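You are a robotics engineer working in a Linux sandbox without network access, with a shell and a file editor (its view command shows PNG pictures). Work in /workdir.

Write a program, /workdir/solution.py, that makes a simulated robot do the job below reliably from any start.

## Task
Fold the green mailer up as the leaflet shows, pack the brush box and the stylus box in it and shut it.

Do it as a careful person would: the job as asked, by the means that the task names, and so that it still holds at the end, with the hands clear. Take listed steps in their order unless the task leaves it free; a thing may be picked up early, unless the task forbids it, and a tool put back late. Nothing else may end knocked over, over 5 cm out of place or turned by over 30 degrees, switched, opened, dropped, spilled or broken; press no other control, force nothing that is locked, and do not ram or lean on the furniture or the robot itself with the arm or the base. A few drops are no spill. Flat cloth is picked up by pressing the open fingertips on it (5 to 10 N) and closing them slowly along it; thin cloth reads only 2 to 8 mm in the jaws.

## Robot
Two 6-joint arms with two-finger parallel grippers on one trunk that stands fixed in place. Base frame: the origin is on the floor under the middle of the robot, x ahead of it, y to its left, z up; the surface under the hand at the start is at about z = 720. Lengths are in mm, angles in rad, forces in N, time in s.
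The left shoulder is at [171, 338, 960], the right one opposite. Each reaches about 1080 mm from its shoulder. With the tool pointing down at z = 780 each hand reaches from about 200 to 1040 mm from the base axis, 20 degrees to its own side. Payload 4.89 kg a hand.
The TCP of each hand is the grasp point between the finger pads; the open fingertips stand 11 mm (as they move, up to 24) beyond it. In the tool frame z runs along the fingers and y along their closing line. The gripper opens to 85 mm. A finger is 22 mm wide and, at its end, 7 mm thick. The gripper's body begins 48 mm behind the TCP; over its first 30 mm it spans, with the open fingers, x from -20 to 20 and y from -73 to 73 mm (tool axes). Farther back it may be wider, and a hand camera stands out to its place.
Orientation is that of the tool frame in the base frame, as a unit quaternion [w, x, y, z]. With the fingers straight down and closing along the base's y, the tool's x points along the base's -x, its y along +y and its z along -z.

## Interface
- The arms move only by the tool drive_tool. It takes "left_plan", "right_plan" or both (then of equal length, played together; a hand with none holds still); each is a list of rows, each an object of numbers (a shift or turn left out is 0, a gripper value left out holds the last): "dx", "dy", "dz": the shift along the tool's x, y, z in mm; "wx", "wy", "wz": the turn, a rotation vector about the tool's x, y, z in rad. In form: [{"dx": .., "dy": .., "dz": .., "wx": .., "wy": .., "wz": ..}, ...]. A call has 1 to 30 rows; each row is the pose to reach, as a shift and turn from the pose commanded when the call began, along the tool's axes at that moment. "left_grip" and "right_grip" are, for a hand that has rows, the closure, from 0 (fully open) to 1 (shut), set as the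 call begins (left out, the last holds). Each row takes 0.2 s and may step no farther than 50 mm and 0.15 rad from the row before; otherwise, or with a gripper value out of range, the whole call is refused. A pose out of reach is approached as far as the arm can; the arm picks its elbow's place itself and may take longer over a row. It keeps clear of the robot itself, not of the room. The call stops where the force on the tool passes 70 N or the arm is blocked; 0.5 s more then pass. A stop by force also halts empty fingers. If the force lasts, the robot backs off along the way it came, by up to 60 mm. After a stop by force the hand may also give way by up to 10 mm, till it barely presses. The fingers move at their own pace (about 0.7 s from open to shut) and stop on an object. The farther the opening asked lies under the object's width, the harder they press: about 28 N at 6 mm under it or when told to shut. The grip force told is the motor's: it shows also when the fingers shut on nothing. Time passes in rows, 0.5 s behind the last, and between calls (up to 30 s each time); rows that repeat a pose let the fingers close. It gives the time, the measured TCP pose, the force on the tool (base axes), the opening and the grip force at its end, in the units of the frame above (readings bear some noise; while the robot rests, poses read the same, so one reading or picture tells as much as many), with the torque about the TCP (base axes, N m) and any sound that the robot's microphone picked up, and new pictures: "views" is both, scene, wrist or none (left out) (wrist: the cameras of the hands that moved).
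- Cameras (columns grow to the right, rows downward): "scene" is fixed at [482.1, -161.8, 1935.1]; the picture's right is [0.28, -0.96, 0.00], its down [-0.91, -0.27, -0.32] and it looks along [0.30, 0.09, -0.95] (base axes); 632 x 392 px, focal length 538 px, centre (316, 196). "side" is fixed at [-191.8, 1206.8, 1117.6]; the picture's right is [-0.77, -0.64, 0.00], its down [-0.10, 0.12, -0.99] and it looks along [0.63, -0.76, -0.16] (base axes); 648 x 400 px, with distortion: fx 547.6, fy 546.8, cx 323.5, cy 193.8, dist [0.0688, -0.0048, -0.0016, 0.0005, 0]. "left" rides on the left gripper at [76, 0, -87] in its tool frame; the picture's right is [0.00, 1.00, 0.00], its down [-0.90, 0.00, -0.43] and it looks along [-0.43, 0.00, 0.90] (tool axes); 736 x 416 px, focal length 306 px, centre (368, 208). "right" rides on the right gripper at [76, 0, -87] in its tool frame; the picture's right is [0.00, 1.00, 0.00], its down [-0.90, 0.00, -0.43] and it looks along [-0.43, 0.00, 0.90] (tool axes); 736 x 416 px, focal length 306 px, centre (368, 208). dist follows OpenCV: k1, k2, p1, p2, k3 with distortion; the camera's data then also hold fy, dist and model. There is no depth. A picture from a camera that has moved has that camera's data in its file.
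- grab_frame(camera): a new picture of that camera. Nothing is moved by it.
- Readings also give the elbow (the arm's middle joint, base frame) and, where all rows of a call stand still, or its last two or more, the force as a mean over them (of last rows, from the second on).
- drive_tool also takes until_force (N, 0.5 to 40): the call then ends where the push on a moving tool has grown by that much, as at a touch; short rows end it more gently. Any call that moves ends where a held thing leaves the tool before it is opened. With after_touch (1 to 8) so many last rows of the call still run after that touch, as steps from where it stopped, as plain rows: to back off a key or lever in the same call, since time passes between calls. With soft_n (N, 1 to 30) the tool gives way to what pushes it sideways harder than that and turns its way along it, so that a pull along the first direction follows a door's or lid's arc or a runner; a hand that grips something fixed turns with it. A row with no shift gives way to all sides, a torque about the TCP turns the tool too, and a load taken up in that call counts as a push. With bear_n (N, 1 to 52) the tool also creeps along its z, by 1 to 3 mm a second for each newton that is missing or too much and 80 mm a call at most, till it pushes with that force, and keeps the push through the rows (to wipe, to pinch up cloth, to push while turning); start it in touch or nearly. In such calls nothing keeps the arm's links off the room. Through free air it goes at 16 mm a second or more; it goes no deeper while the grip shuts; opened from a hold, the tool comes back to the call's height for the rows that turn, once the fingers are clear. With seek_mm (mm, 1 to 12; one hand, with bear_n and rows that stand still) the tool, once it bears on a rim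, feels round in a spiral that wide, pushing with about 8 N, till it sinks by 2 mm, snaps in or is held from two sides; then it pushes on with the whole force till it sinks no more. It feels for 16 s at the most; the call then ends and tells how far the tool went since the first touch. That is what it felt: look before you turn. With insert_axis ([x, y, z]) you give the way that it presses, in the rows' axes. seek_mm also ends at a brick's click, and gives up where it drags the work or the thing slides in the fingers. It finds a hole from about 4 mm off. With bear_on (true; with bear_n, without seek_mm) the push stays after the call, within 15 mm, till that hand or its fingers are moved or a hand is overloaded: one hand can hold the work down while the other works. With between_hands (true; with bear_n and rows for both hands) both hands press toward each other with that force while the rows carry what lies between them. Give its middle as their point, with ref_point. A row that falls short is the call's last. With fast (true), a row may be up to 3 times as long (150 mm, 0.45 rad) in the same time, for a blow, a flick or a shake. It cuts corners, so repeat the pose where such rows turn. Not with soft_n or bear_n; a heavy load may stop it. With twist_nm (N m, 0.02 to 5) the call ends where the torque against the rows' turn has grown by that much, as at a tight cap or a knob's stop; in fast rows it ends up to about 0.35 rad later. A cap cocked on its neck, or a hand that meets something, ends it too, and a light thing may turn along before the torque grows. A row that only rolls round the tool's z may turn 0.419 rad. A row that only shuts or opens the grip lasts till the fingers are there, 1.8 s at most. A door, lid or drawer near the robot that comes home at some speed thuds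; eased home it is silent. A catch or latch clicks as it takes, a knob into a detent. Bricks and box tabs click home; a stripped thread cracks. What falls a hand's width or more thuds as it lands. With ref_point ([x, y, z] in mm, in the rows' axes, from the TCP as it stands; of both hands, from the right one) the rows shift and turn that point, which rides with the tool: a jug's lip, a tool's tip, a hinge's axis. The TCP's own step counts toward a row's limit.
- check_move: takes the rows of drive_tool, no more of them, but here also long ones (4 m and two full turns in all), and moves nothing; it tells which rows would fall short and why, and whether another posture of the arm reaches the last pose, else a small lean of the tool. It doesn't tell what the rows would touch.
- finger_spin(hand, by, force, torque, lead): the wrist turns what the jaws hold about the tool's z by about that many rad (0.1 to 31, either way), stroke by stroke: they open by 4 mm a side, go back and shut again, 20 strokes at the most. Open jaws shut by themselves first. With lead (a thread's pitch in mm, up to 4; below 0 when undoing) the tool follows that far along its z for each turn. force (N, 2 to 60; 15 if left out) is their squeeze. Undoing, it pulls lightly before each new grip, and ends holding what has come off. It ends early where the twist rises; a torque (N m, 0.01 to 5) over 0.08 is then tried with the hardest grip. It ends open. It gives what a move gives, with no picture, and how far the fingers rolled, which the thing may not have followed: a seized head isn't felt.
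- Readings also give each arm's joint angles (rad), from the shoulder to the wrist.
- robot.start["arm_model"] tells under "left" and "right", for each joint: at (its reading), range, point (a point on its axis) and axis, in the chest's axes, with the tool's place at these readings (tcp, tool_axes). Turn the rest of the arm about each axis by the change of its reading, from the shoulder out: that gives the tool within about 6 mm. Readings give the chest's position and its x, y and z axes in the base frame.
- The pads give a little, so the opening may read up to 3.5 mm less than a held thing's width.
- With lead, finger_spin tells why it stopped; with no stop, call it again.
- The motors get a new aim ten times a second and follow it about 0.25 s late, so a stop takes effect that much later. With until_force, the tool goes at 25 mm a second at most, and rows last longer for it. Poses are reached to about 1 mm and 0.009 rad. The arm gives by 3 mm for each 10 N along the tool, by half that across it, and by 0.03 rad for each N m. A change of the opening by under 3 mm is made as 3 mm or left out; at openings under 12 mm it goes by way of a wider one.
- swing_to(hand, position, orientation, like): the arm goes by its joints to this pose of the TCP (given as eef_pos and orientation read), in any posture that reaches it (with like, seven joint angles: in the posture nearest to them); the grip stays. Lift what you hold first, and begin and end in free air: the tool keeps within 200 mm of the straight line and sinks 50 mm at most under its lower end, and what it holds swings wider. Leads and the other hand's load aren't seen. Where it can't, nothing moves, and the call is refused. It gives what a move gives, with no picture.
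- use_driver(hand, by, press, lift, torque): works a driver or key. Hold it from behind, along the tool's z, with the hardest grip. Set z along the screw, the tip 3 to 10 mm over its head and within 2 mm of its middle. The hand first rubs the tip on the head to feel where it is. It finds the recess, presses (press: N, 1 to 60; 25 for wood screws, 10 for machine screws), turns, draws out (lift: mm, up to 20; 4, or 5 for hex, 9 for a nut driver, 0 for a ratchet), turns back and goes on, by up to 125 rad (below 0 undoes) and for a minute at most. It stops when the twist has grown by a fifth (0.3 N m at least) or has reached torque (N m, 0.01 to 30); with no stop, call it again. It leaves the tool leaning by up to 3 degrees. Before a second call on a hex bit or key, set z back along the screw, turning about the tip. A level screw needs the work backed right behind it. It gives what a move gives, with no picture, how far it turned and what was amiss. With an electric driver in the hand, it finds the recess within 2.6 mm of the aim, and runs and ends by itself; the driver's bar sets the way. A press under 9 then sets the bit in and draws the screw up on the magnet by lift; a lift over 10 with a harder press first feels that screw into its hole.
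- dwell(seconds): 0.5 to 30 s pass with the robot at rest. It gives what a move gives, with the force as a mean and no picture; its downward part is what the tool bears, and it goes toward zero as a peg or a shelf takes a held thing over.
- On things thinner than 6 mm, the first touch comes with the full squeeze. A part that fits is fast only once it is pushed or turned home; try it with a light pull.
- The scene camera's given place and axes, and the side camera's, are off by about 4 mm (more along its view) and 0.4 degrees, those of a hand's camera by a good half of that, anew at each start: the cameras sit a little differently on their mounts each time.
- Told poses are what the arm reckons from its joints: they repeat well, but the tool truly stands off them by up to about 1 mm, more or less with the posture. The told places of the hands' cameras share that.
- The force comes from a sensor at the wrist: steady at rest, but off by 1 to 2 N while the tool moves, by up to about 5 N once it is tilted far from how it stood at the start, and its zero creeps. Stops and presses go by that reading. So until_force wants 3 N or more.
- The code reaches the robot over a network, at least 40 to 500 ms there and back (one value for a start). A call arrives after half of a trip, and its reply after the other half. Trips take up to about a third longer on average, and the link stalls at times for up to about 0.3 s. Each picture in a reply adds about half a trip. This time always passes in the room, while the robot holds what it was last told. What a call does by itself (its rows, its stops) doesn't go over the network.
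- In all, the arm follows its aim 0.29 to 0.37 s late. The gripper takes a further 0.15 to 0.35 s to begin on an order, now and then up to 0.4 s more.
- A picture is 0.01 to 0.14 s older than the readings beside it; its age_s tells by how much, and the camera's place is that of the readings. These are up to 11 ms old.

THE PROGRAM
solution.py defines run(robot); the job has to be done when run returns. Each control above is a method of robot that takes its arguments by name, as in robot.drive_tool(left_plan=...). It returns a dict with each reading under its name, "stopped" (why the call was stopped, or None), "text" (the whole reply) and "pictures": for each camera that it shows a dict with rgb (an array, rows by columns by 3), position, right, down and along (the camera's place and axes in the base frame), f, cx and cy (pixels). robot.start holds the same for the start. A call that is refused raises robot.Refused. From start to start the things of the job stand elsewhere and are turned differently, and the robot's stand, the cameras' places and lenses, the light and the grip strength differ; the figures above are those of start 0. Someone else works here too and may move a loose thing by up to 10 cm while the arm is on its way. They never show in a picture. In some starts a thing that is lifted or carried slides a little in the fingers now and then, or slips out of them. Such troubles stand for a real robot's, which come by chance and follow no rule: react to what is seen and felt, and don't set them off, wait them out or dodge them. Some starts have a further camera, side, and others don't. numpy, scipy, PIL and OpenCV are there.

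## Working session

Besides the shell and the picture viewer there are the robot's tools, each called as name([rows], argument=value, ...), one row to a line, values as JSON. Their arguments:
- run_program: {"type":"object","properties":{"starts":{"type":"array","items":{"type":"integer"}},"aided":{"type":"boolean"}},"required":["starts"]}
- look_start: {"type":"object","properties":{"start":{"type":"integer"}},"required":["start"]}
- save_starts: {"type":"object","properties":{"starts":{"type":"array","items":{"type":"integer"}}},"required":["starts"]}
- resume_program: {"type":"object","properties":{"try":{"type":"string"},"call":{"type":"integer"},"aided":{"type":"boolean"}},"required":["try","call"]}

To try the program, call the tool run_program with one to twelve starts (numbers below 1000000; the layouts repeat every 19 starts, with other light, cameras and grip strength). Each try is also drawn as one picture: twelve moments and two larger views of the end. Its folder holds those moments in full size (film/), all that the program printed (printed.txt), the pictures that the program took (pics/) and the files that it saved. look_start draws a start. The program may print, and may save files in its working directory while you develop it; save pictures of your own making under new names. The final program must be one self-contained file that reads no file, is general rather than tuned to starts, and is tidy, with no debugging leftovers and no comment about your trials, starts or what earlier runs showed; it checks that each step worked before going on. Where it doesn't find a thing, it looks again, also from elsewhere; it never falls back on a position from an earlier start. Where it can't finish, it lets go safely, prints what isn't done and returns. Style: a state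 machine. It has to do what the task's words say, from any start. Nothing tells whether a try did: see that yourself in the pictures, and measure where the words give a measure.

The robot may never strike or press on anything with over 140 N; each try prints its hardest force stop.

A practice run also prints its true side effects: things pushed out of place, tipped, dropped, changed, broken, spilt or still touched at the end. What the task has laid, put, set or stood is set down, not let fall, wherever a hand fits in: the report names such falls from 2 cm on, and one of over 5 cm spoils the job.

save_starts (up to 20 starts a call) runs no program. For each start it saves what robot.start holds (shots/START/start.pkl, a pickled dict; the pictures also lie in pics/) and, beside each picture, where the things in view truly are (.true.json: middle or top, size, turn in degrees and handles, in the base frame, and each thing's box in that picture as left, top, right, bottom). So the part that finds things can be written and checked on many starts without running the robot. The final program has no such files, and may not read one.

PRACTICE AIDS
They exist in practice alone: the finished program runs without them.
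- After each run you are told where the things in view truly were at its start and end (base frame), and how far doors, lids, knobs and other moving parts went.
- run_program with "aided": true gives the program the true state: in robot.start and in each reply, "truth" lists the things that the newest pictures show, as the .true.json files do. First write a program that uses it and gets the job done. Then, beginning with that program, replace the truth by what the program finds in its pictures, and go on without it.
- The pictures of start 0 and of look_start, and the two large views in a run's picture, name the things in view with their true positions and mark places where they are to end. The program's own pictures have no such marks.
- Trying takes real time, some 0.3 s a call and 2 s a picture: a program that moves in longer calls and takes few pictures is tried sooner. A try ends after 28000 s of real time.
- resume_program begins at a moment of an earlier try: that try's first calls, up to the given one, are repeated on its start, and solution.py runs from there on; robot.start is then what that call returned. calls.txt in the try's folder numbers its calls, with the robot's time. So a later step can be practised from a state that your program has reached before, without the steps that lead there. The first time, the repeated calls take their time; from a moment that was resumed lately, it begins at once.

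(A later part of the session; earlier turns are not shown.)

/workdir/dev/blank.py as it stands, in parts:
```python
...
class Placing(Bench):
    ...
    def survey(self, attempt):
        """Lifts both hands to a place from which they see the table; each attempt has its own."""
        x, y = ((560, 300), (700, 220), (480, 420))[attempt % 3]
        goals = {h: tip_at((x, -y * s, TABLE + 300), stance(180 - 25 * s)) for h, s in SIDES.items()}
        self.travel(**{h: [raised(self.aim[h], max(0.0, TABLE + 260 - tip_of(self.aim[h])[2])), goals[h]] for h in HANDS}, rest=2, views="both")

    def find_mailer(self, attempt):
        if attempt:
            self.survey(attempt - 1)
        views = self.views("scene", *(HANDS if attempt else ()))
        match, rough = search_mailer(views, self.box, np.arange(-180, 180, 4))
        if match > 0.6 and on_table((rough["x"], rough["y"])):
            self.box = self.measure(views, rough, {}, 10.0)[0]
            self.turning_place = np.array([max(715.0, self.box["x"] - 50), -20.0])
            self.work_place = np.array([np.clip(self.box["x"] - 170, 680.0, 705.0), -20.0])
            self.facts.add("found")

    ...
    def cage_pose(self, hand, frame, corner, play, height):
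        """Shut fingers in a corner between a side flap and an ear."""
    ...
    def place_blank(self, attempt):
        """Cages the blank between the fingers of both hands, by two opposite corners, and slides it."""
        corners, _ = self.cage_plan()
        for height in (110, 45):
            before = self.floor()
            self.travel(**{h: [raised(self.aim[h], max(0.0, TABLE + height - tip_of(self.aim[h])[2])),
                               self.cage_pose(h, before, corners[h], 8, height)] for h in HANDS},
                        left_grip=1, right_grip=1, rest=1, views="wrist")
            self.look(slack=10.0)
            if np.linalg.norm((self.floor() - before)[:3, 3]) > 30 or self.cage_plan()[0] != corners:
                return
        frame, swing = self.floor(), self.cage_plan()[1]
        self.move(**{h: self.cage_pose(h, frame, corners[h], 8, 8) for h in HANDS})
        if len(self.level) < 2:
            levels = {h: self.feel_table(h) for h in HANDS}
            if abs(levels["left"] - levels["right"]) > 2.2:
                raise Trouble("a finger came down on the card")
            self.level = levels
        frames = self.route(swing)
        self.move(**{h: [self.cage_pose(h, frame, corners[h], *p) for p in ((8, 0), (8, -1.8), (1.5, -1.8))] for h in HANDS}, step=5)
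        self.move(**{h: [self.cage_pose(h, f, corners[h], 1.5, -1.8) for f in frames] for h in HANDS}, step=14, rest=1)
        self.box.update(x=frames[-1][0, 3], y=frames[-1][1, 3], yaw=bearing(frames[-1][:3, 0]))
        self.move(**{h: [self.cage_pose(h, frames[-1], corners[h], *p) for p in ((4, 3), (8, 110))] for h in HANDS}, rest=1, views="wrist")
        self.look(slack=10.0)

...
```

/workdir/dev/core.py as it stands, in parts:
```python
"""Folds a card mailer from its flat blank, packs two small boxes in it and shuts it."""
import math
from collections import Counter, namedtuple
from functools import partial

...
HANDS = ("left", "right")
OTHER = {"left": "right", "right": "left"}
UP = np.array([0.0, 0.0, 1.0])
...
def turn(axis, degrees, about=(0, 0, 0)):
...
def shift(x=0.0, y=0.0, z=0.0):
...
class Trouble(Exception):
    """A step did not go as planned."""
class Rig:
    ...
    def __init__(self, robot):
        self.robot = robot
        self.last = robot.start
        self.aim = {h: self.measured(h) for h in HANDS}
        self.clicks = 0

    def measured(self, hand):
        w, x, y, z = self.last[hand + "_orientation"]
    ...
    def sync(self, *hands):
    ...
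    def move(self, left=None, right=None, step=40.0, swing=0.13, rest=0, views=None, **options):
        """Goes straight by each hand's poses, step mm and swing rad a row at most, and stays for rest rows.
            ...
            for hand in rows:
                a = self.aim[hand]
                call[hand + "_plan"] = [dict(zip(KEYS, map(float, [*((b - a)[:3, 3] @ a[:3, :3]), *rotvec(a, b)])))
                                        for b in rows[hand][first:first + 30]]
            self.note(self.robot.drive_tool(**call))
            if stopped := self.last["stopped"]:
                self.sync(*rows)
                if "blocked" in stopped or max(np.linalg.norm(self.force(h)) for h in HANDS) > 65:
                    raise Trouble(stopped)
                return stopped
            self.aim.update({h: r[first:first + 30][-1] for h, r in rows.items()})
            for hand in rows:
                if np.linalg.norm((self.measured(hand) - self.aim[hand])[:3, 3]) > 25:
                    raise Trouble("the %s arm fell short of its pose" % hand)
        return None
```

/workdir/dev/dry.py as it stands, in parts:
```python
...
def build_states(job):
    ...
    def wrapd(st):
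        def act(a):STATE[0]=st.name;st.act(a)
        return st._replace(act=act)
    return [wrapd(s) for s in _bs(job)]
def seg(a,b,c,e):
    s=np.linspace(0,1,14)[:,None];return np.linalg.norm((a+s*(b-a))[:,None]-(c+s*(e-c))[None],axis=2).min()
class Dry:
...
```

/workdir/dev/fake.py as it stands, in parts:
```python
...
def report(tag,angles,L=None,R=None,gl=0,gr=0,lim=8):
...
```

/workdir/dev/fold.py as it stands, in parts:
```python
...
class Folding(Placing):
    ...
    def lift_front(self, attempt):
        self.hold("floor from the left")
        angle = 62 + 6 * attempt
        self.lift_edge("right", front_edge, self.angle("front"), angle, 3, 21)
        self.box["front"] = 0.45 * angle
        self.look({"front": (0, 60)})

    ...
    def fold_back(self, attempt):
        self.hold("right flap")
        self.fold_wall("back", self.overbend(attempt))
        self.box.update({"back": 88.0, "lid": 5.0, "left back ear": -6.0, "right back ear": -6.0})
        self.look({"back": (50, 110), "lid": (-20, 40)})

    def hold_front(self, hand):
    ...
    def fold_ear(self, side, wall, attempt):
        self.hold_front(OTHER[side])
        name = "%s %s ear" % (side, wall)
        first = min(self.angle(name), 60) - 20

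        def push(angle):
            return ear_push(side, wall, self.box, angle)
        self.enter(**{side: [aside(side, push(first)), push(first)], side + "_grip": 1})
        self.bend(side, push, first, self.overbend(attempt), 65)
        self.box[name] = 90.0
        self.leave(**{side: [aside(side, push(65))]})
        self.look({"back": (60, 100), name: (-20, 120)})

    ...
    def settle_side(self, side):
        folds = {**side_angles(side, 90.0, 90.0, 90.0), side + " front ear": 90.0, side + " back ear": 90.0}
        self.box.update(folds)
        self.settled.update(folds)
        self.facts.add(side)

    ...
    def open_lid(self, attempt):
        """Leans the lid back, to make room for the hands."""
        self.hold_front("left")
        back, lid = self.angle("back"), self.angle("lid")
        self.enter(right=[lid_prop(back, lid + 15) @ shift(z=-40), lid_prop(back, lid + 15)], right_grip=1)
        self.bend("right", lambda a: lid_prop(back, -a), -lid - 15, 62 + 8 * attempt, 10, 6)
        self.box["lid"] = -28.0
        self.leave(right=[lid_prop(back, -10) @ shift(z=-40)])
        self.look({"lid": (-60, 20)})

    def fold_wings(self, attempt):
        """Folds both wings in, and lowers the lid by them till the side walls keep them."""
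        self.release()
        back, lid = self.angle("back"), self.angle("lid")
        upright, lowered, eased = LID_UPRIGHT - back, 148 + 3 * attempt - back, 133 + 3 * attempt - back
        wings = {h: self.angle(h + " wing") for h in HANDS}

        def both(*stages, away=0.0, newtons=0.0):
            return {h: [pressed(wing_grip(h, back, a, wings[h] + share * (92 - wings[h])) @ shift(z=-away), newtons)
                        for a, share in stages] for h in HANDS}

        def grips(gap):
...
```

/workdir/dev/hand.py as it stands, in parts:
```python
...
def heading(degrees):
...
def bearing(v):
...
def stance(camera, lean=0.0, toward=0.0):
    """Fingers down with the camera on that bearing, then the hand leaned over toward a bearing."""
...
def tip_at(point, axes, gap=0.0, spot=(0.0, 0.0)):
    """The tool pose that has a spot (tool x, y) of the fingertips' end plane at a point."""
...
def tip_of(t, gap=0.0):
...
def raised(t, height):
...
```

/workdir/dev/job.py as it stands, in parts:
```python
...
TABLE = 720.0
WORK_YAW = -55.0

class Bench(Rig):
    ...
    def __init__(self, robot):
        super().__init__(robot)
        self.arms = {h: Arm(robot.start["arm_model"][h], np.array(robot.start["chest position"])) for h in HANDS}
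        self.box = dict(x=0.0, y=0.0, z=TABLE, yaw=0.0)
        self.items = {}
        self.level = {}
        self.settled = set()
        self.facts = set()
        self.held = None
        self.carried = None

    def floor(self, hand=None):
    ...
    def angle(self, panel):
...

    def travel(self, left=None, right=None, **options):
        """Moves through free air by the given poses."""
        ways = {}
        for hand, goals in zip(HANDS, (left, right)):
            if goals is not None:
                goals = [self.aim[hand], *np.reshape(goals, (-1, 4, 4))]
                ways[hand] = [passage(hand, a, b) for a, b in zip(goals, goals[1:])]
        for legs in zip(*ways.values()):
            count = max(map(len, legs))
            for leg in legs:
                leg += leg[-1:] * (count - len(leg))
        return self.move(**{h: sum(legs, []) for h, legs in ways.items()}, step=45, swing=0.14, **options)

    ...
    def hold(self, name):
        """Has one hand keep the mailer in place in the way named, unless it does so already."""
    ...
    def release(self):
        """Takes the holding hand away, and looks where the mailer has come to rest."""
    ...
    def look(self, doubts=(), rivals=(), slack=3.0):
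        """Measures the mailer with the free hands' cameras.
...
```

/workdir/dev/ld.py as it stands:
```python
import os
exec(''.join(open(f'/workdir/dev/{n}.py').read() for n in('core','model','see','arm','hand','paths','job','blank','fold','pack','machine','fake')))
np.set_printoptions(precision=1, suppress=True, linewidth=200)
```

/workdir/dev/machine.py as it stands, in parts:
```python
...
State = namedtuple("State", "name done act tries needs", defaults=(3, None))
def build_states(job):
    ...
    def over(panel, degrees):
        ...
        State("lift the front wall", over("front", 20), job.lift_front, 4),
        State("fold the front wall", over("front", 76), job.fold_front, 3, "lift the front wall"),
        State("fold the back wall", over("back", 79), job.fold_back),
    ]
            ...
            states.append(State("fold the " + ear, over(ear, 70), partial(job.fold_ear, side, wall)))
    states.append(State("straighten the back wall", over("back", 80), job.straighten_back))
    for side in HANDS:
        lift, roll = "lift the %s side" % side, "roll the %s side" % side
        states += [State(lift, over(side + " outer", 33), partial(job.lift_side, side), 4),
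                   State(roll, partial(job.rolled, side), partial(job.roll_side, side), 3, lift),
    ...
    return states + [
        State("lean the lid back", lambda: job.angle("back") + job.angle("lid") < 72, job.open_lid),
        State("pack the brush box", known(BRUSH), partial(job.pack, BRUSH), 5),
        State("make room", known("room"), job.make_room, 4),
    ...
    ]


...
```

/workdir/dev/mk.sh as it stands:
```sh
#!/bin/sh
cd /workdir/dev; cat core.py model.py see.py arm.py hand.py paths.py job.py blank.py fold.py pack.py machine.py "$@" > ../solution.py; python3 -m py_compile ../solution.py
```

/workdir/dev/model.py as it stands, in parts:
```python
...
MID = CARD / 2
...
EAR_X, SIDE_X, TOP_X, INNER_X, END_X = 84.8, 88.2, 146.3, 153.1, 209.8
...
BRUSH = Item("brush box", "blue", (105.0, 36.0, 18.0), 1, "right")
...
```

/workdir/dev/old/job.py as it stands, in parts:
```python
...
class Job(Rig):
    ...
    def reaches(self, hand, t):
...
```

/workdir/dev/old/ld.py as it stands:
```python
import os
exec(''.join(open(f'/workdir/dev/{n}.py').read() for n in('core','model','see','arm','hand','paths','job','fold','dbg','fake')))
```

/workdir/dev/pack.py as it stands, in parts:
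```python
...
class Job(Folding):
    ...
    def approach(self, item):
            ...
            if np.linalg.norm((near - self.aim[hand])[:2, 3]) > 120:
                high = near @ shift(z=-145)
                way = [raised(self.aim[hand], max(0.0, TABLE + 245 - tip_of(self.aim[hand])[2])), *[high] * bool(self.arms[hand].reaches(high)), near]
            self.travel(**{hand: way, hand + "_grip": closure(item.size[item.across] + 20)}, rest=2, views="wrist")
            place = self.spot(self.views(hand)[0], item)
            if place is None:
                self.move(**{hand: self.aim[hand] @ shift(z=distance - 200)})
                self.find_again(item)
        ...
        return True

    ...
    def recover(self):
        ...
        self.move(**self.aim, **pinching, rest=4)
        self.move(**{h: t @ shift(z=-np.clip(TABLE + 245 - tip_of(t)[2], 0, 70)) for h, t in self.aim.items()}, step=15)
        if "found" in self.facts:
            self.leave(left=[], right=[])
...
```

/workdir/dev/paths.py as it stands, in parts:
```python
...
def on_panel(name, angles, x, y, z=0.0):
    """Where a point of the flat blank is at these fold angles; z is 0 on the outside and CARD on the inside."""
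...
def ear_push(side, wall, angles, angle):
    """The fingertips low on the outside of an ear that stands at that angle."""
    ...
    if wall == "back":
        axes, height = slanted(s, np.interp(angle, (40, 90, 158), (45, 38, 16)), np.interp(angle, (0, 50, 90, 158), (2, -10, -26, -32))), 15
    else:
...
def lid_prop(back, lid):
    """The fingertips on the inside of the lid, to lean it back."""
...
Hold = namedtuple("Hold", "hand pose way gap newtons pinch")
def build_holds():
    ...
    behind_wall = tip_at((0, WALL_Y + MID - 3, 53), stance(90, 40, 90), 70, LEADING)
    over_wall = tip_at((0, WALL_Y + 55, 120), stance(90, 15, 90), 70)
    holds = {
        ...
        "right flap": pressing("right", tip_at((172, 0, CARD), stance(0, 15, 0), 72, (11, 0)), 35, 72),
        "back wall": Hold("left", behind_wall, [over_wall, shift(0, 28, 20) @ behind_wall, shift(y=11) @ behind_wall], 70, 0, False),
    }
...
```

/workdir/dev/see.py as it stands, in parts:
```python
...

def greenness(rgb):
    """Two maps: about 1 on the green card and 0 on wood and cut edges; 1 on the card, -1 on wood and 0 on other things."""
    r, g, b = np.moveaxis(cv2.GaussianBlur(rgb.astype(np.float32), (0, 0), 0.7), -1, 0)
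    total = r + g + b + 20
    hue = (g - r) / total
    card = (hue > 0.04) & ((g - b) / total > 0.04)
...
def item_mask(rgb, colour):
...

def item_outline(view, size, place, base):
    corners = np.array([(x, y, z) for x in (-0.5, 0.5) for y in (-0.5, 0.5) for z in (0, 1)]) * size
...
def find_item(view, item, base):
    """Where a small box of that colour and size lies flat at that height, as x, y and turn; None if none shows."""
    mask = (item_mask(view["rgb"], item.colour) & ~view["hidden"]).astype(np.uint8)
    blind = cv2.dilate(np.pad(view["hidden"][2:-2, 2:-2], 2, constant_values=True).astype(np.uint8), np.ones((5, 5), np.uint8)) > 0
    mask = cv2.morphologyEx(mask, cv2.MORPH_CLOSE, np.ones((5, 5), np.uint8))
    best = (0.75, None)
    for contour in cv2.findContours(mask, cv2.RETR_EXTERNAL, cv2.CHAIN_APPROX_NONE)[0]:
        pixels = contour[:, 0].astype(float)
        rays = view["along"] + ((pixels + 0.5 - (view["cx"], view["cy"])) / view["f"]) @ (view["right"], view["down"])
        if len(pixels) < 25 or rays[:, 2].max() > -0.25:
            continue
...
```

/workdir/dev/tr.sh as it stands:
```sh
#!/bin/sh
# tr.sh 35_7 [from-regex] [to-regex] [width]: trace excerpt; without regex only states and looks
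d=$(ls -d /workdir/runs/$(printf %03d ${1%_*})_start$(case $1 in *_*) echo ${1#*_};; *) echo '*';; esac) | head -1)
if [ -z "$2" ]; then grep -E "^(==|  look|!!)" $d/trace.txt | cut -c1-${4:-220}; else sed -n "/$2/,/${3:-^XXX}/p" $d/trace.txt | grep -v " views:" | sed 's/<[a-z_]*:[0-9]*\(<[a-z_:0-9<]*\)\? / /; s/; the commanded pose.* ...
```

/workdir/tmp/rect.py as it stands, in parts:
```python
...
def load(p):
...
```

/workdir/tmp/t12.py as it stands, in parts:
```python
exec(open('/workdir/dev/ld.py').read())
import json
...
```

View /workdir/tmp/a.png

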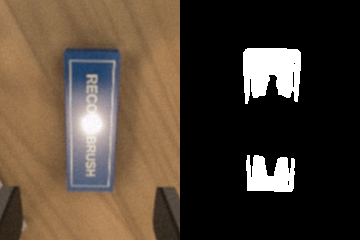

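```bash
cd /workdir/dev; cat > ../tmp/t13.py <<'EOF'
exec(open('/workdir/dev/ld.py').read())
A={'front':90,'back':89,'lid':14,**{f'{s} {w} ear':90 for s in HANDS for w in('front','back')}}
def ear_top(cam,lean,out):
    axes=turn((0,1,0),-out)[:3,:3]@stance(cam,lean,-90)
    p=on_panel('left back ear',A,-(EAR_X+33),100.5,MID)
    return tip_at(p,axes)
for cam,lean,out in((-90,29,0),(-110,29,0),(-70,29,0),(-110,33,5),(-110,25,5)):
    t=ear_top(cam,lean,out)
    print(cam,lean,out,tip_of(t))
    report('hold',A,L=t@shift(z=-1),lim=25)
    report('way',A,L=t@shift(z=-40),lim=25)
    for lid in(29,14,-20,-62):
        report(f' lid{lid}',dict(A,lid=min(lid,14)),L=t,R=lid_prop(89,lid),lim=2)
EOF
python3 ../tmp/t13.py | cut -c1-220
```

```text
-90 29 0 [-84.8  19.4  50.9]
hold: L[e1.71 w2.7 2.0 1.1] back:23(pad) lid:22(block) tuck:6(block) left front ear:13(pad) left back ear:1(pad) left wing:23(pad)
way: L[e1.72 w2.6 2.0 1.1] tuck:20(block)
 lid29: L[e1.71 w2.7 2.0 1.1] left back ear:0(pad) R[e1.85 w3.0 1.0 -0.4]  HH 59 link/back
 lid14: L[e1.71 w2.7 2.0 1.1] left back ear:0(pad) R[e1.78 w3.0 1.0 -0.4] lid:0(pad) HH 61 body/link
 lid-20: L[e1.71 w2.7 2.0 1.1] left back ear:0(pad) R[e1.36 w2.3 1.1 -0.4] lid:0(pad) HH 88 block/link
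 lid-62: L[e1.71 w2.7 2.0 1.1] left back ear:0(pad) R[e0.68 w1.7 1.3 -0.3] lid:0(pad) HH 121 link/cam
-110 29 0 [-84.8  19.4  50.9]
hold: L[e1.71 w2.7 2.0 0.7] back:21(pad) lid:22(block) tuck:6(block) left front ear:11(pad) left back ear:1(pad) left wing:21(pad)
way: L[e1.72 w2.6 2.0 0.8] tuck:21(block)
 lid29: L[e1.71 w2.7 2.0 0.7] left back ear:0(pad) R[e1.85 w3.0 1.0 -0.4]  HH 60 body/link
 lid14: L[e1.71 w2.7 2.0 0.7] left back ear:0(pad) R[e1.78 w3.0 1.0 -0.4] lid:0(pad) HH 61 body/link
 lid-20: L[e1.71 w2.7 2.0 0.7] left back ear:0(pad) R[e1.36 w2.3 1.1 -0.4] lid:0(pad) HH 76 block/link
 lid-62: L[e1.71 w2.7 2.0 0.7] left back ear:0(pad) R[e0.68 w1.7 1.3 -0.3] lid:0(pad) HH 114 block/cam
-70 29 0 [-84.8  19.4  50.9]
hold: L[e1.71 w2.7 2.0 1.4] back:21(pad) lid:21(pad) tuck:14(block) left front ear:11(pad) left back ear:1(pad) left wing:21(pad)
way: L[e1.72 w2.6 2.0 1.5] 
 lid29: L[e1.71 w2.7 2.0 1.4] left back ear:0(pad) R[e1.85 w3.0 1.0 -0.4]  HH 60 body/link
 lid14: L[e1.71 w2.7 2.0 1.4] left back ear:0(pad) R[e1.78 w3.0 1.0 -0.4] lid:0(pad) HH 62 body/link
 lid-20: L[e1.71 w2.7 2.0 1.4] left back ear:0(pad) R[e1.36 w2.3 1.1 -0.4] lid:0(pad) HH 84 link/foll
 lid-62: L[e1.71 w2.7 2.0 1.4] left back ear:0(pad) R[e0.68 w1.7 1.3 -0.3] lid:0(pad) HH 115 link/cam
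-110 33 5 [-84.8  19.4  50.9]
hold: L[e1.78 w2.8 2.1 0.7] back:22(pad) lid:23(pad) tuck:17(block) left front ear:12(pad) left back ear:0(pad) left wing:21(pad)
way: L[e1.80 w2.8 2.1 0.8] 
 lid29: L[e1.78 w2.8 2.1 0.7] left back ear:0(pad) R[e1.85 w3.0 1.0 -0.4]  HH 71 link/foll
 lid14: L[e1.78 w2.8 2.1 0.7] left back ear:0(pad) R[e1.78 w3.0 1.0 -0.4] lid:0(pad) HH 76 body/link
 lid-20: L[e1.78 w2.8 2.1 0.7] left back ear:0(pad) R[e1.36 w2.3 1.1 -0.4] lid:0(pad) HH 92 block/link
 lid-62: L[e1.78 w2.8 2.1 0.7] left back ear:0(pad) R[e0.68 w1.7 1.3 -0.3] lid:0(pad) HH 128 block/cam
-110 25 5 [-84.8  19.4  50.9]
hold: L[e1.76 w2.7 1.9 0.7] back:21(pad) lid:19(block) tuck:2(block) left front ear:12(pad) left back ear:0(pad) left wing:20(inlink)
way: L[e1.77 w2.7 1.9 0.7] tuck:16(block)
 lid29: L[e1.76 w2.7 1.9 0.7] tuck:1(block) left back ear:0(pad) R[e1.85 w3.0 1.0 -0.4]  HH 69 link/link
 lid14: L[e1.76 w2.7 1.9 0.7] tuck:1(block) left back ear:0(pad) R[e1.78 w3.0 1.0 -0.4] lid:0(pad) HH 73 body/link
 lid-20: L[e1.76 w2.7 1.9 0.7] left back ear:0(pad) R[e1.36 w2.3 1.1 -0.4] lid:0(pad) HH 82 block/link
 lid-62: L[e1.76 w2.7 1.9 0.7] left back ear:0(pad) R[e0.68 w1.7 1.3 -0.3] lid:0(pad) HH 122 block/link
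```

```bash
cd /workdir/dev && ./tr.sh 35_7 "== lift the front wall" "== fold the front" 170 | sed -n 7,16p; python3 - <<'EOF'
def sub(f,*pairs):
    p=open(f).read()
    for a,b in pairs:
        assert p.count(a)==1,(f,a,p.count(a))
        p=p.replace(a,b)
    open(f,'w').write(p)
open('ed.py','w').write('''def sub(f,*pairs):
    f='/workdir/dev/'+f;p=open(f).read()
    for a,b in pairs:
        assert p.count(a)==1,(f,a,p.count(a))
        p=p.replace(a,b)
    open(f,'w').write(p)
''')
sub('core.py',("import math\n","import math\nimport re\n"),
("        self.clicks = 0\n","        self.clicks = 0\n        self.carried = None\n"),
('''                    raise Trouble(stopped)
                return stopped
            self.aim.update({h: r[first:first + 30][-1] for h, r in rows.items()})
            for hand in rows:
                if np.linalg.norm((self.measured(hand) - self.aim[hand])[:3, 3]) > 25:
                    raise Trouble("the %s arm fell short of its pose" % hand)
''','''                    raise Trouble(stopped)
                if "left the tool" in stopped and not self.carried:
                    done = first + int(re.search(r"\\d+", stopped)[0]) - 1
                    return self.move(**{h: r[done:] for h, r in rows.items()}, step=step, swing=swing, views=views, **options)
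                return stopped
            for hand in rows:
                self.aim[hand] = rows[hand][first:first + 30][-1]
                short = np.linalg.norm((self.measured(hand) - self.aim[hand])[:3, 3])
                if short > 25 or short > 1.5 and hand + " hand out of reach" in self.last["text"]:
                    self.sync(hand)
                if short > 25:
                    raise Trouble("the %s arm fell short of its pose" % hand)
'''))
sub('job.py',("        self.carried = None\n",""),
("WORK_YAW = -55.0","WORK_YAW = -58.0"),
('''    def travel(self''','''    def nearer(self, hand, t):
        """A pose, drawn toward the shoulder as far as it takes to reach it."""
        arm = self.arms[hand]
        step = 15 * heading(bearing(arm.points[0] - t[:3, 3]))
        return next((p for k in range(20) if arm.reaches(p := shift(*(k * step)) @ t)), t)

    def lifted(self, hand, height):
        """The hand's pose, with the fingertips at least that high over the table."""
        return self.nearer(hand, raised(self.aim[hand], max(0.0, TABLE + height - tip_of(self.aim[hand])[2])))

    def travel(self'''))
sub('blank.py',("[raised(self.aim[h], max(0.0, TABLE + 260 - tip_of(self.aim[h])[2])), goals[h]]","[self.lifted(h, 260), goals[h]]"),
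('''[raised(self.aim[h], max(0.0, TABLE + height - tip_of(self.aim[h])[2])),
                               self.cage_pose(h, before, corners[h], 8, height)] for h in HANDS},''','''[self.lifted(h, height), self.cage_pose(h, before, corners[h], 8, height)] for h in HANDS},'''),
('np.clip(self.box["x"] - 170, 680.0, 705.0), -20.0]','np.clip(self.box["x"] - 175, 678.0, 700.0), -24.0]'))
sub('paths.py',('''    over_wall =''','''    ear = tip_at(on_panel("left back ear", {"back": 89, "left back ear": 90}, -EAR_X - 33, 100.5, MID), stance(-70, 31, -90))
    over_wall ='''),
('''        "back wall": Hold(''','''        "back ear": Hold("left", ear, [ear @ shift(z=-70), raised(ear, 14)], 0, 28, False),
        "back wall": Hold('''))
sub('fold.py',('''        """Leans the lid back, to make room for the hands."""
        self.hold_front("left")
''','''        """Leans the lid back, out of the way of the side flaps and the hands; a back ear keeps the wall up meanwhile."""
        self.hold("front wall, left" if "back" in self.settled else "back ear")
'''),
('''        self.look({"lid": (-60, 20)})''','''        self.release()
        self.look({"lid": (-60, 20)})'''),
("front_edge, self.angle(\"front\"), angle, 3, 21)","front_edge, self.angle(\"front\"), angle, 3, 24 + attempt)"),
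("min(self.angle(name), 60) - 20","min(self.angle(name), 60) - 17"),
('''side + " back ear": 90.0}
''','''side + " back ear": 90.0}
        if OTHER[side] in self.facts:
            folds.update(front=90.0, back=89.0)
'''))
sub('machine.py',('''    states.append(State("straighten the back wall", over("back", 80), job.straighten_back))
''','''    states += [State("straighten the back wall", over("back", 82), job.straighten_back),
               State("lean the lid back", job.lid_aside, job.open_lid)]
'''),
('''partial(job.lift_side, side), 4),''','''partial(job.lift_side, side), 4, "straighten the back wall"),'''),
('''        State("lean the lid back", lambda: job.angle("back") + job.angle("lid") < 72, job.open_lid),
''','''        State("keep the lid back", job.lid_aside, job.open_lid),
'''))
sub('fold.py',('''    def fold_wings(self''','''    def lid_aside(self):
        return self.angle("back") + self.angle("lid") < 70

    def fold_wings(self'''))
sub('see.py',('''    r, g, b = np.moveaxis(cv2.GaussianBlur(rgb.astype(np.float32), (0, 0), 0.7), -1, 0)
    total = r + g + b + 20
    hue''','''    r, g, b, total = channels(rgb)
    hue'''),
('''def greenness(rgb):''','''def channels(rgb):
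    r, g, b = np.moveaxis(cv2.GaussianBlur(rgb.astype(np.float32), (0, 0), 0.7), -1, 0)
    return r, g, b, r + g + b + 20


def greenness(rgb):'''),
('''    r, g, b = np.moveaxis(cv2.GaussianBlur(rgb.astype(np.float32), (0, 0), 0.7), -1, 0)
    total = r + g + b + 20
    if colour''','''    r, g, b, total = channels(rgb)
    if colour'''),
('''def item_outline(''','''def item_blobs(view, item, base):
    """Outlines of the item's colour, without and with the glare and the print that adjoin it."""
    r, g, b, total = channels(view["rgb"])
    colour = item_mask(view["rgb"], item.colour) & ~view["hidden"]
    pale = (total > 300) & (r > g - 0.03 * total) & ((r - b < 0.085 * total) | (r - 2 * g + b > 0.035 * total))
    distance = cv2.distanceTransform((~colour).astype(np.uint8), cv2.DIST_L2, 3) * (view["position"][2] - base) / view["f"]
    for mask in (colour, colour | pale & (distance < 0.35 * item.size[0]) & ~view["hidden"]):
        mask = cv2.morphologyEx(mask.astype(np.uint8), cv2.MORPH_CLOSE, np.ones((5, 5), np.uint8))
        for contour in cv2.findContours(mask, cv2.RETR_EXTERNAL, cv2.CHAIN_APPROX_NONE)[0]:
            if len(contour) >= 25 and colour[cv2.fillPoly(np.zeros_like(mask), [contour], 1) > 0].mean() > 0.15:
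                yield contour


def item_outline('''),
('''    mask = (item_mask(view["rgb"], item.colour) & ~view["hidden"]).astype(np.uint8)
''',''),
('''    mask = cv2.morphologyEx(mask, cv2.MORPH_CLOSE, np.ones((5, 5), np.uint8))
    best = (0.75, None)
    for contour in cv2.findContours(mask, cv2.RETR_EXTERNAL, cv2.CHAIN_APPROX_NONE)[0]:
''','''    best = (0.75, None)
    for contour in item_blobs(view, item, base):
'''),
("if len(pixels) < 25 or rays[:, 2].max() > -0.25:","if rays[:, 2].max() > -0.25:"))
sub('pack.py',('''                high = near @ shift(z=-145)
                way = [raised(self.aim[hand], max(0.0, TABLE + 245 - tip_of(self.aim[hand])[2])), *[high] * bool(self.arms[hand].reaches(high)), near]
''','''                way = [self.lifted(hand, 245), self.nearer(hand, near @ shift(z=-145)), near]
'''),
("self.move(**{hand: self.aim[hand] @ shift(z=distance - 200)})","self.move(**{hand: [self.lifted(hand, 100), self.lifted(hand, 245)]})"),
('''        self.move(**{h: t @ shift(z=-np.clip(TABLE + 245 - tip_of(t)[2], 0, 70)) for h, t in self.aim.items()}, step=15)
''','''        self.move(**{h: self.nearer(h, t @ shift(z=-np.clip(TABLE + 245 - tip_of(t)[2], 0, 70))) for h, t in self.aim.items()}, step=15)
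        self.move(**{h: self.lifted(h, 245) for h in HANDS})
'''))
EOF
cat > ../tmp/t12.py <<'EOF'
exec(open('/workdir/dev/ld.py').read())
import json,time
def pic(run,n):
    d=json.load(open(f'/workdir/runs/{run}/pics/{n}.json'));d={k:(np.array(v) if isinstance(v,list) else v) for k,v in d.items()}
    d['rgb']=cv2.imread(f'/workdir/runs/{run}/pics/{n}.png')[:,:,::-1].copy();d['hidden']=np.zeros(d['rgb'].shape[:2],bool);return d
for n in('310_right','313_right','316_right','335_right','309_scene'):
    t=time.time();print(n,find_item(pic('037_start7',n),BRUSH,720),round(time.time()-t,2))
EOF
python3 ../tmp/t12.py; cat ../tmp/t10.py | head -30
```

```text
44 t137.8 press:899 L3 p[ 4.7 23.7  4.7] f[-10.8  -5.   35.5] g0.0
45 t143.2 enter:879 L0 p[ 4.9 23.8  4.7] f[-10.1  -4.5  35.5] g0.0 R19 p[  50.3 -128.3    5.2] f[ 0.1  0.2 -0.1] g0.0
46 t144.9 bear_on_table:1106 L0 p[ 4.9 23.8  4.7] f[-8.  -3.1 34.9] g0.0 R5 p[  50.7 -128.4    0.2] f[-0.1 -1.6  6.8] g0.0
47 t146.0 lift_edge:1118 L0 p[ 4.9 23.8  4.7] f[-8. -3. 35.] g0.0 R2 p[  50.9 -128.4    0.2] f[-1.1 -1.3  3.9] g0.0
48 t148.2 lift_edge:1122 L7 p[ 4.7 24.5  4.8] f[-7.4  7.4 33.4] g0.0 R7 p[  51.3 -118.6    0.2] f[  2.2 -20.7   9.6] g0.0
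49 t149.3 lift_edge:1130 L0 p[ 4.6 24.9  4.9] f[-7.7  7.4 33.8] g0.0 R2 p[  51.8 -118.3    0.3] f[  3.2 -17.7   0. ] g0.0
50 t152.6 lift_edge:1131 L0 p[ 4.7 25.5  4.9] f[-7.1  8.3 33.5] g0.0 R13 p[ 50.2 -87.7  43.2] f[ 0.9 -4.9  0.9] g0.0
51 t156.2 lift_edge:1132 L0 p[ 4.8 25.4  4.9] f[-6.8  8.1 33.9] g0.0 R0 p[ 50.3 -87.6  43.3] f[ 0.9 -4.2  0.8] g0.0
52 t157.3 lift_edge:1133 L2 p[ 4.8 25.5  4.9] f[-7.3  0.6 34.4] g0.0 R2 p[ 50.5 -94.4  58.7] f[ 0.   0.4 -0.6] g0.0
53 t161.4 leave:883 L0 p[ 4.9 25.5  5. ] f[-7.1  0.7 34.7] g0.0 R17 p[135.6 -65.9 289.5] f[-0.   0.1 -0.8] g0.0
310_right [ 948.  -244.2  423. ] 0.05
313_right [ 948.  -243.6  603. ] 0.05
316_right [ 948.  -243.5  423. ] 0.06
335_right [ 947.7 -243.9  603.1] 0.04
309_scene [ 946.7 -249.8  423.9] 0.04
exec(open('/workdir/dev/ld.py').read())
import json,glob,time
def mk(p,c):
    g,e=greenness(p['rgb']);return dict(p,camera=c,green=g,evidence=e,hidden=np.zeros(g.shape,bool))
for s in range(19):
    S=pickle.load(open(f'/workdir/shots/{s}/start.pkl','rb'));T=json.load(open(glob.glob(f'/workdir/shots/{s}/pics/*scene.true.json')[0]))
    if isinstance(T,dict):T=T.get('things',T)
    T={x['name']:x for x in T};V=[mk(S['pictures'][c],c) for c in('scene','left','right')]
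    t=time.time();sc,b=search_mailer(V[:1],dict(x=780,y=0,z=720),range(-180,180,4));m=T['green mailer']
    o=f"{s} M {sc:.2f} {b['x']-m['centre'][0]:.0f} {b['y']-m['centre'][1]:.0f} {wrap(b['yaw']-m['yaw']):.0f} {time.time()-t:.1f}s"
    for it in(BRUSH,STYLUS):
        for v in V:
            sc,p=find_item(v,it,720);m=T[it.name]
            if p is not None:o+=f" | {it.name[0]}{v['camera'][0]} {sc:.2f} {p[0]-m['centre'][0]:.0f} {p[1]-m['centre'][1]:.0f} {wrap(2*(p[2]-m['yaw']))/2:.0f}"
    print(o)
```

```bash
cd /workdir/dev && sed -i 's/sc,p=find_item(v,it,720)/p=find_item(v,it,720)/; s/{v\[.camera.\]\[0\]} {sc:.2f} /{v["camera"][0]} /' ../tmp/t10.py && sed -i "s/{v\[\"camera\"\]\[0\]}/{v['camera'][0]}/" ../tmp/t10.py && python3 - <<'EOF'
exec(open('ed.py').read())
sub('dry.py',("        def act(a):STATE[0]=st.name;st.act(a)\n","        def act(a):\n            STATE[0]=st.name;st.act(a)\n            if st.name=='calibrate the cameras':job.box.update(x=job.box['x']+5,y=job.box['y']+4,yaw=job.box['yaw']+2)\n            if st.name=='lift the front wall':job.box.update(x=job.box['x']+2,y=job.box['y']+4,yaw=job.box['yaw']+3)\n"))
EOF
(python3 ../tmp/t10.py > ../tmp/dA.txt 2>&1; python3 dry.py 3 q >> ../tmp/dA.txt 2>&1) & python3 dry.py 7 > ../tmp/dB.txt 2>&1; wait; cat ../tmp/dA.txt ../tmp/dB.txt | grep -v "forearm end at 83" | cut -c1-200
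```

```text
0 M 0.91 -6 1 -1 0.3s | bs -3 0 -1 | br 0 -2 -0 | ss -3 3 3 | sl 11 -3 5 | sr -1 -4 -1
1 M 0.89 -3 0 0 0.3s | bs -6 -1 -0 | ss -3 -1 -1
2 M 0.93 5 -2 1 0.3s | bs 6 -8 0 | bl 4 3 0 | br -2 0 -0 | ss 6 -1 1 | sl -0 0 1
3 M 0.93 -2 -2 0 0.3s | bs 2 -3 0 | br 4 -2 -1 | ss -0 1 1 | sl -3 2 2
4 M 0.89 -6 11 -2 0.3s | bs -5 10 -0 | br -3 -1 0 | ss -4 9 1 | sl -2 -2 1
5 M 0.91 11 8 1 0.3s | bs 13 5 -0 | bl -4 2 1 | br 1 -5 -0 | ss 13 7 1 | sl -2 1 3 | sr 1 -5 -1
6 M 0.92 -2 -1 -2 0.3s | bs -1 -1 -0 | br 0 -3 0 | ss 1 -0 -0 | sl 4 0 1 | sr -2 -4 -3
7 M 0.91 -1 -3 1 0.3s | bs -0 -6 1 | bl -3 2 -0 | br 4 -2 0 | ss -1 -7 -0 | sl -1 2 -0
8 M 0.91 -4 -2 1 0.3s | bs -5 -1 0 | br 3 -3 0 | ss -7 -0 0 | sl -0 -3 1
9 M 0.90 2 1 2 0.3s | bs 0 4 -1 | br 3 2 -0 | ss 1 4 -0 | sl 0 -1 -0
10 M 0.90 -1 -1 -2 0.3s | bs -1 4 1 | br 2 -1 1 | ss -0 2 3 | sl 5 -3 -1
11 M 0.93 9 -3 -1 0.3s | bs 9 -6 -0 | br 0 1 -0 | ss 10 -2 1 | sl 3 -1 -0
12 M 0.90 -8 6 1 0.3s | bs -12 5 -1 | br 4 4 1 | ss -8 5 0 | sl 1 -1 0
13 M 0.89 -6 3 2 0.3s | bs -7 4 -0 | br 3 -4 -1 | ss -9 -0 1 | sl -3 -0 1 | sr 4 -3 1
14 M 0.93 -4 0 0 0.3s | bs -3 -3 -0 | bl -2 3 1 | br 10 3 0 | ss -1 -0 -1 | sl -5 -0 1
15 M 0.90 5 -8 -1 0.3s | bs -0 -5 -1 | bl -4 7 -0 | br -2 2 -0 | ss 1 -10 -0 | sl -1 5 -0 | sr -3 -4 1
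16 M 0.91 -7 7 1 0.3s | bs -8 9 -0 | ss -6 6 1 | sl 2 1 -1
17 M 0.76 -1 -2 1 0.3s | bs -1 -1 -0 | br -2 2 -0 | ss -4 -1 0 | sl 1 -3 0 | sr -0 2 -1
18 M 0.92 -5 2 1 0.3s | bs -3 3 -1 | br 3 -4 -0 | ss -5 3 2
fold the front wall call 49: arms (20, 3, 3, 13)
fold the front wall call 50: arms (25, 3, 3, 0)
fold the right back ear call 63 right: 1/18 rows out of reach, end [848. -73. 752.] q [ 0.1  1.4  0.   0.3  1.3  1.  -0.7]
fold the right back ear call 64 right: 2/17 rows out of reach, end [754. -58. 757.] q [ 0.2  0.9  0.   1.6  2.8  1.1 -0.5]
the mailer is folded, packed and shut
dry 3 234 calls 752 s
place the blank call 10 place_blank rows 30: {HH: (19, block/block, 13)}
fold the front wall call 49: arms (20, 3, 3, 13)
fold the front wall call 50: arms (25, 3, 3, 0)
fold the front wall call 51 leave<fold_wall<fold_front rows 20: {(r, front): (0, pad, 0)}
roll the left side call 105 enter<roll_side rows 16: {(l, left inner): (0, back+pad, 15)}
roll the right side call 137 enter<roll_side rows 16: {(r, right inner): (0, back+pad, 15)}
the mailer is folded, packed and shut
dry 7 214 calls 705 s
```

```bash
cd /workdir/dev && python3 - <<'EOF'
exec(open('ed.py').read())
sub('paths.py',("np.interp(angle, (40, 90, 158), (45, 38, 16))","np.interp(angle, (-25, 15, 40, 90, 158), (33, 45, 45, 38, 16))"))
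EOF
cat > ../tmp/t13.py <<'EOF'
exec(open('/workdir/dev/ld.py').read())
WORK=shift(708,-15,720)@turn(UP,-52)
for B in(88,77):
  A={'front':90,'back':B,'lid':14}
  for a in(-40,-27,-15,0,15,30,50):
    report(f'{B} {a}',{**A,'right back ear':max(a,-10)},R=ear_push('right','back',A,a),lim=12)
EOF
python3 ../tmp/t13.py | cut -c1-150; python3 rs.py 35_7 "straighten the back wall"
```

```text
88 -40: R[e0.09 w1.2 1.1 -0.6] table:11(pad)
88 -27: R[e0.18 w1.3 1.1 -0.6] table:11(pad) right back ear:11(foll+pad)
88 -15: R[e0.19 w1.2 1.1 -0.6] table:11(pad) right back ear:3(pad)
88 0: R[e0.17 w1.2 1.0 -0.7] table:11(pad) right back ear:0(pad) right outer:9(pad)
88 15: R[e0.37 w1.3 0.9 -0.8] table:11(pad) right back ear:0(pad) right outer:9(pad) right top:11(back)
88 30: R[e0.60 w1.4 0.9 -0.8] table:11(pad) right back ear:0(pad) right outer:8(pad) right top:11(back)
88 50: R[e0.84 w1.6 0.9 -0.8] table:11(pad) right back ear:0(back+pad) right outer:8(pad)
77 -40: R[NOIK] table:6(pad) right back ear:8(inlink)
77 -27: R[e0.14 w1.3 1.1 -0.6] table:6(pad) right back ear:6(foll+pad) right wing:10(palm)
77 -15: R[e0.14 w1.2 1.1 -0.6] table:7(pad) right back ear:0(back+pad) right wing:8(link)
77 0: R[e0.08 w1.1 1.0 -0.7] table:8(pad) right back ear:0(back+pad) right outer:7(pad) right wing:8(link)
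77 15: R[e0.33 w1.2 0.9 -0.8] table:10(pad) right back ear:0(back+pad) right outer:8(pad) right top:10(back)
77 30: R[e0.57 w1.4 0.9 -0.8] right back ear:0(back+pad) right outer:10(pad) right top:12(back)
77 50: R[e0.82 w1.6 0.9 -0.8] right back ear:0(back+pad) right outer:12(pad)
035_start7 100 straighten the back wall
```

resume_program(try="035_start7", call=100, aided=true)

```text
start 7: the program ran to its end; ended at 617 s after 99 calls; force stops 0; side effects: none; picture: runs/039_start7/film.png
truly, at the start (base frame, mm): green mailer middle [826.0, -2.0, 721.0], turned 91.0 degrees; brush box middle [947.0, -244.0, 729.0], turned 63.0 degrees; green mailer inside top [822.0, -2.0, 723.0], turned 91.0 degrees; stylus box middle [931.0, 276.0, 729.0], turned -68.0 degrees; green mailer left lid wing middle [667.0, -102.0, 721.0], turned to 0.0 degrees (shut 90.0, open 0.0); green mailer left inner wall middle [828.0, -183.0, 721.0], turned to -0.0 degrees (shut 90.0, open 0.0); green mailer left back ear middle [748.0, -110.0, 721.0], turned to 0.0 degrees (shut 90.0, open 0.0); green mailer left wall top middle [827.0, -152.0, 721.0], turned to -0.0 degrees (shut 90.0, open 0.0); green mailer left outer wall middle [827.0, -119.0, 721.0], turned to -0.0 degrees (shut 90.0, open 0.0); green mailer right lid wing middle [665.0, 94.0, 721.0], turned to 0.0 degrees (shut 90.0, open 0.0); green mailer right inner wall middle [823.0, 180.0, 721.0], turned to -0.0 degrees (shut 90.0, open 0.0); green mailer lid middle [666.0, -4.0, 721.0], turned to -0.0 degrees (shut 90.0, open 0.0); green mailer right back ear middle [745.0, 105.0, 721.0], turned to 0.0 degrees (shut 90.0, open 0.0); green mailer tuck flap middle [591.0, -5.0, 721.0], turned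 to -0.0 degrees (shut 90.0, open 0.0); green mailer right wall top middle [824.0, 148.0, 721.0], turned to -0.0 degrees (shut 90.0, open 0.0); green mailer back wall middle [745.0, -3.0, 721.0], turned to -0.0 degrees (shut 90.0, open 0.0)
truly, at the end (base frame, mm): green mailer middle [698.0, -9.0, 721.0], turned -49.0 degrees; brush box middle [947.0, -244.0, 729.0], turned 63.0 degrees; green mailer inside top [701.0, -7.0, 723.0], turned -49.0 degrees; stylus box middle [931.0, 276.0, 729.0], turned -68.0 degrees; green mailer right inner wall middle [800.0, -126.0, 787.0], turned to 0.8 degrees (shut 90.0, open 0.0); green mailer left lid wing middle [694.0, 116.0, 823.0], turned to 1.0 degrees (shut 90.0, open 0.0); green mailer right lid wing middle [822.0, -32.0, 823.0], turned to 0.0 degrees (shut 90.0, open 0.0); green mailer left wall top middle [643.0, 55.0, 780.0], turned to 83.9 degrees (shut 90.0, open 0.0); green mailer tuck flap middle [787.0, 67.0, 887.0], turned to -0.0 degrees (shut 90.0, open 0.0); green mailer right wall top middle [786.0, -110.0, 763.0], turned to 5.2 degrees (shut 90.0, open 0.0); green mailer lid middle [758.0, 42.0, 822.0], turned to -29.3 degrees (shut 90.0, open 0.0); green mailer left front ear middle [621.0, 36.0, 749.0], turned to 89.4 degrees (shut 90.0, open 0.0); green mailer right front ear middle [731.0, -92.0, 749.0], turned to 92.7 degrees (shut 90.0, open 0.0); green mailer left outer wall middle [640.0, 58.0, 751.0], turned to 89.5 degrees (shut 90.0, open 0.0); green mailer left inner wall middle [645.0, 52.0, 752.0], turned to 95.3 degrees (shut 90.0, open 0.0); green mailer right outer wall middle [770.0, -92.0, 741.0], turned to 42.2 degrees (shut 90.0, open 0.0)
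truly, parts that move: green mailer left lid wing turns from 90 (shut) to 0 (open) degrees: 0 at the start, 0 to 1.3 on the way, 1 at the end; green mailer left inner wall turns from 90 (shut) to 0 (open) degrees: -0 at the start, -0 to 109.9 on the way, 95.3 at the end; green mailer left back ear turns from 90 (shut) to 0 (open) degrees: 0 at the start, -24 to 155.3 on the way, 91 at the end; green mailer left wall top turns from 90 (shut) to 0 (open) degrees: -0 at the start, -0 to 92.5 on the way, 83.9 at the end; green mailer left outer wall turns from 90 (shut) to 0 (open) degrees: -0 at the start, -0 to 90.5 on the way, 89.5 at the end; green mailer right lid wing turns from 90 (shut) to 0 (open) degrees: 0 at the start, 0 to 0 on the way, 0 at the end; green mailer right inner wall turns from 90 (shut) to 0 (open) degrees: -0 at the start, -0 to 7.5 on the way, 0.8 at the end; green mailer lid turns from 90 (shut) to 0 (open) degrees: -0 at the start, -62 to 16.6 on the way, -29.3 at the end
[175] roll the right side: the right arm fell short of its pose
[183] roll the right side: the right arm fell short of its pose
[191] roll the right side: the right arm fell short of its pose
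not done: roll the right side
t617 fmax23 repeats: {'place the blank': 2, 'straighten the back wall': 2, 'roll the right side': 3}
```

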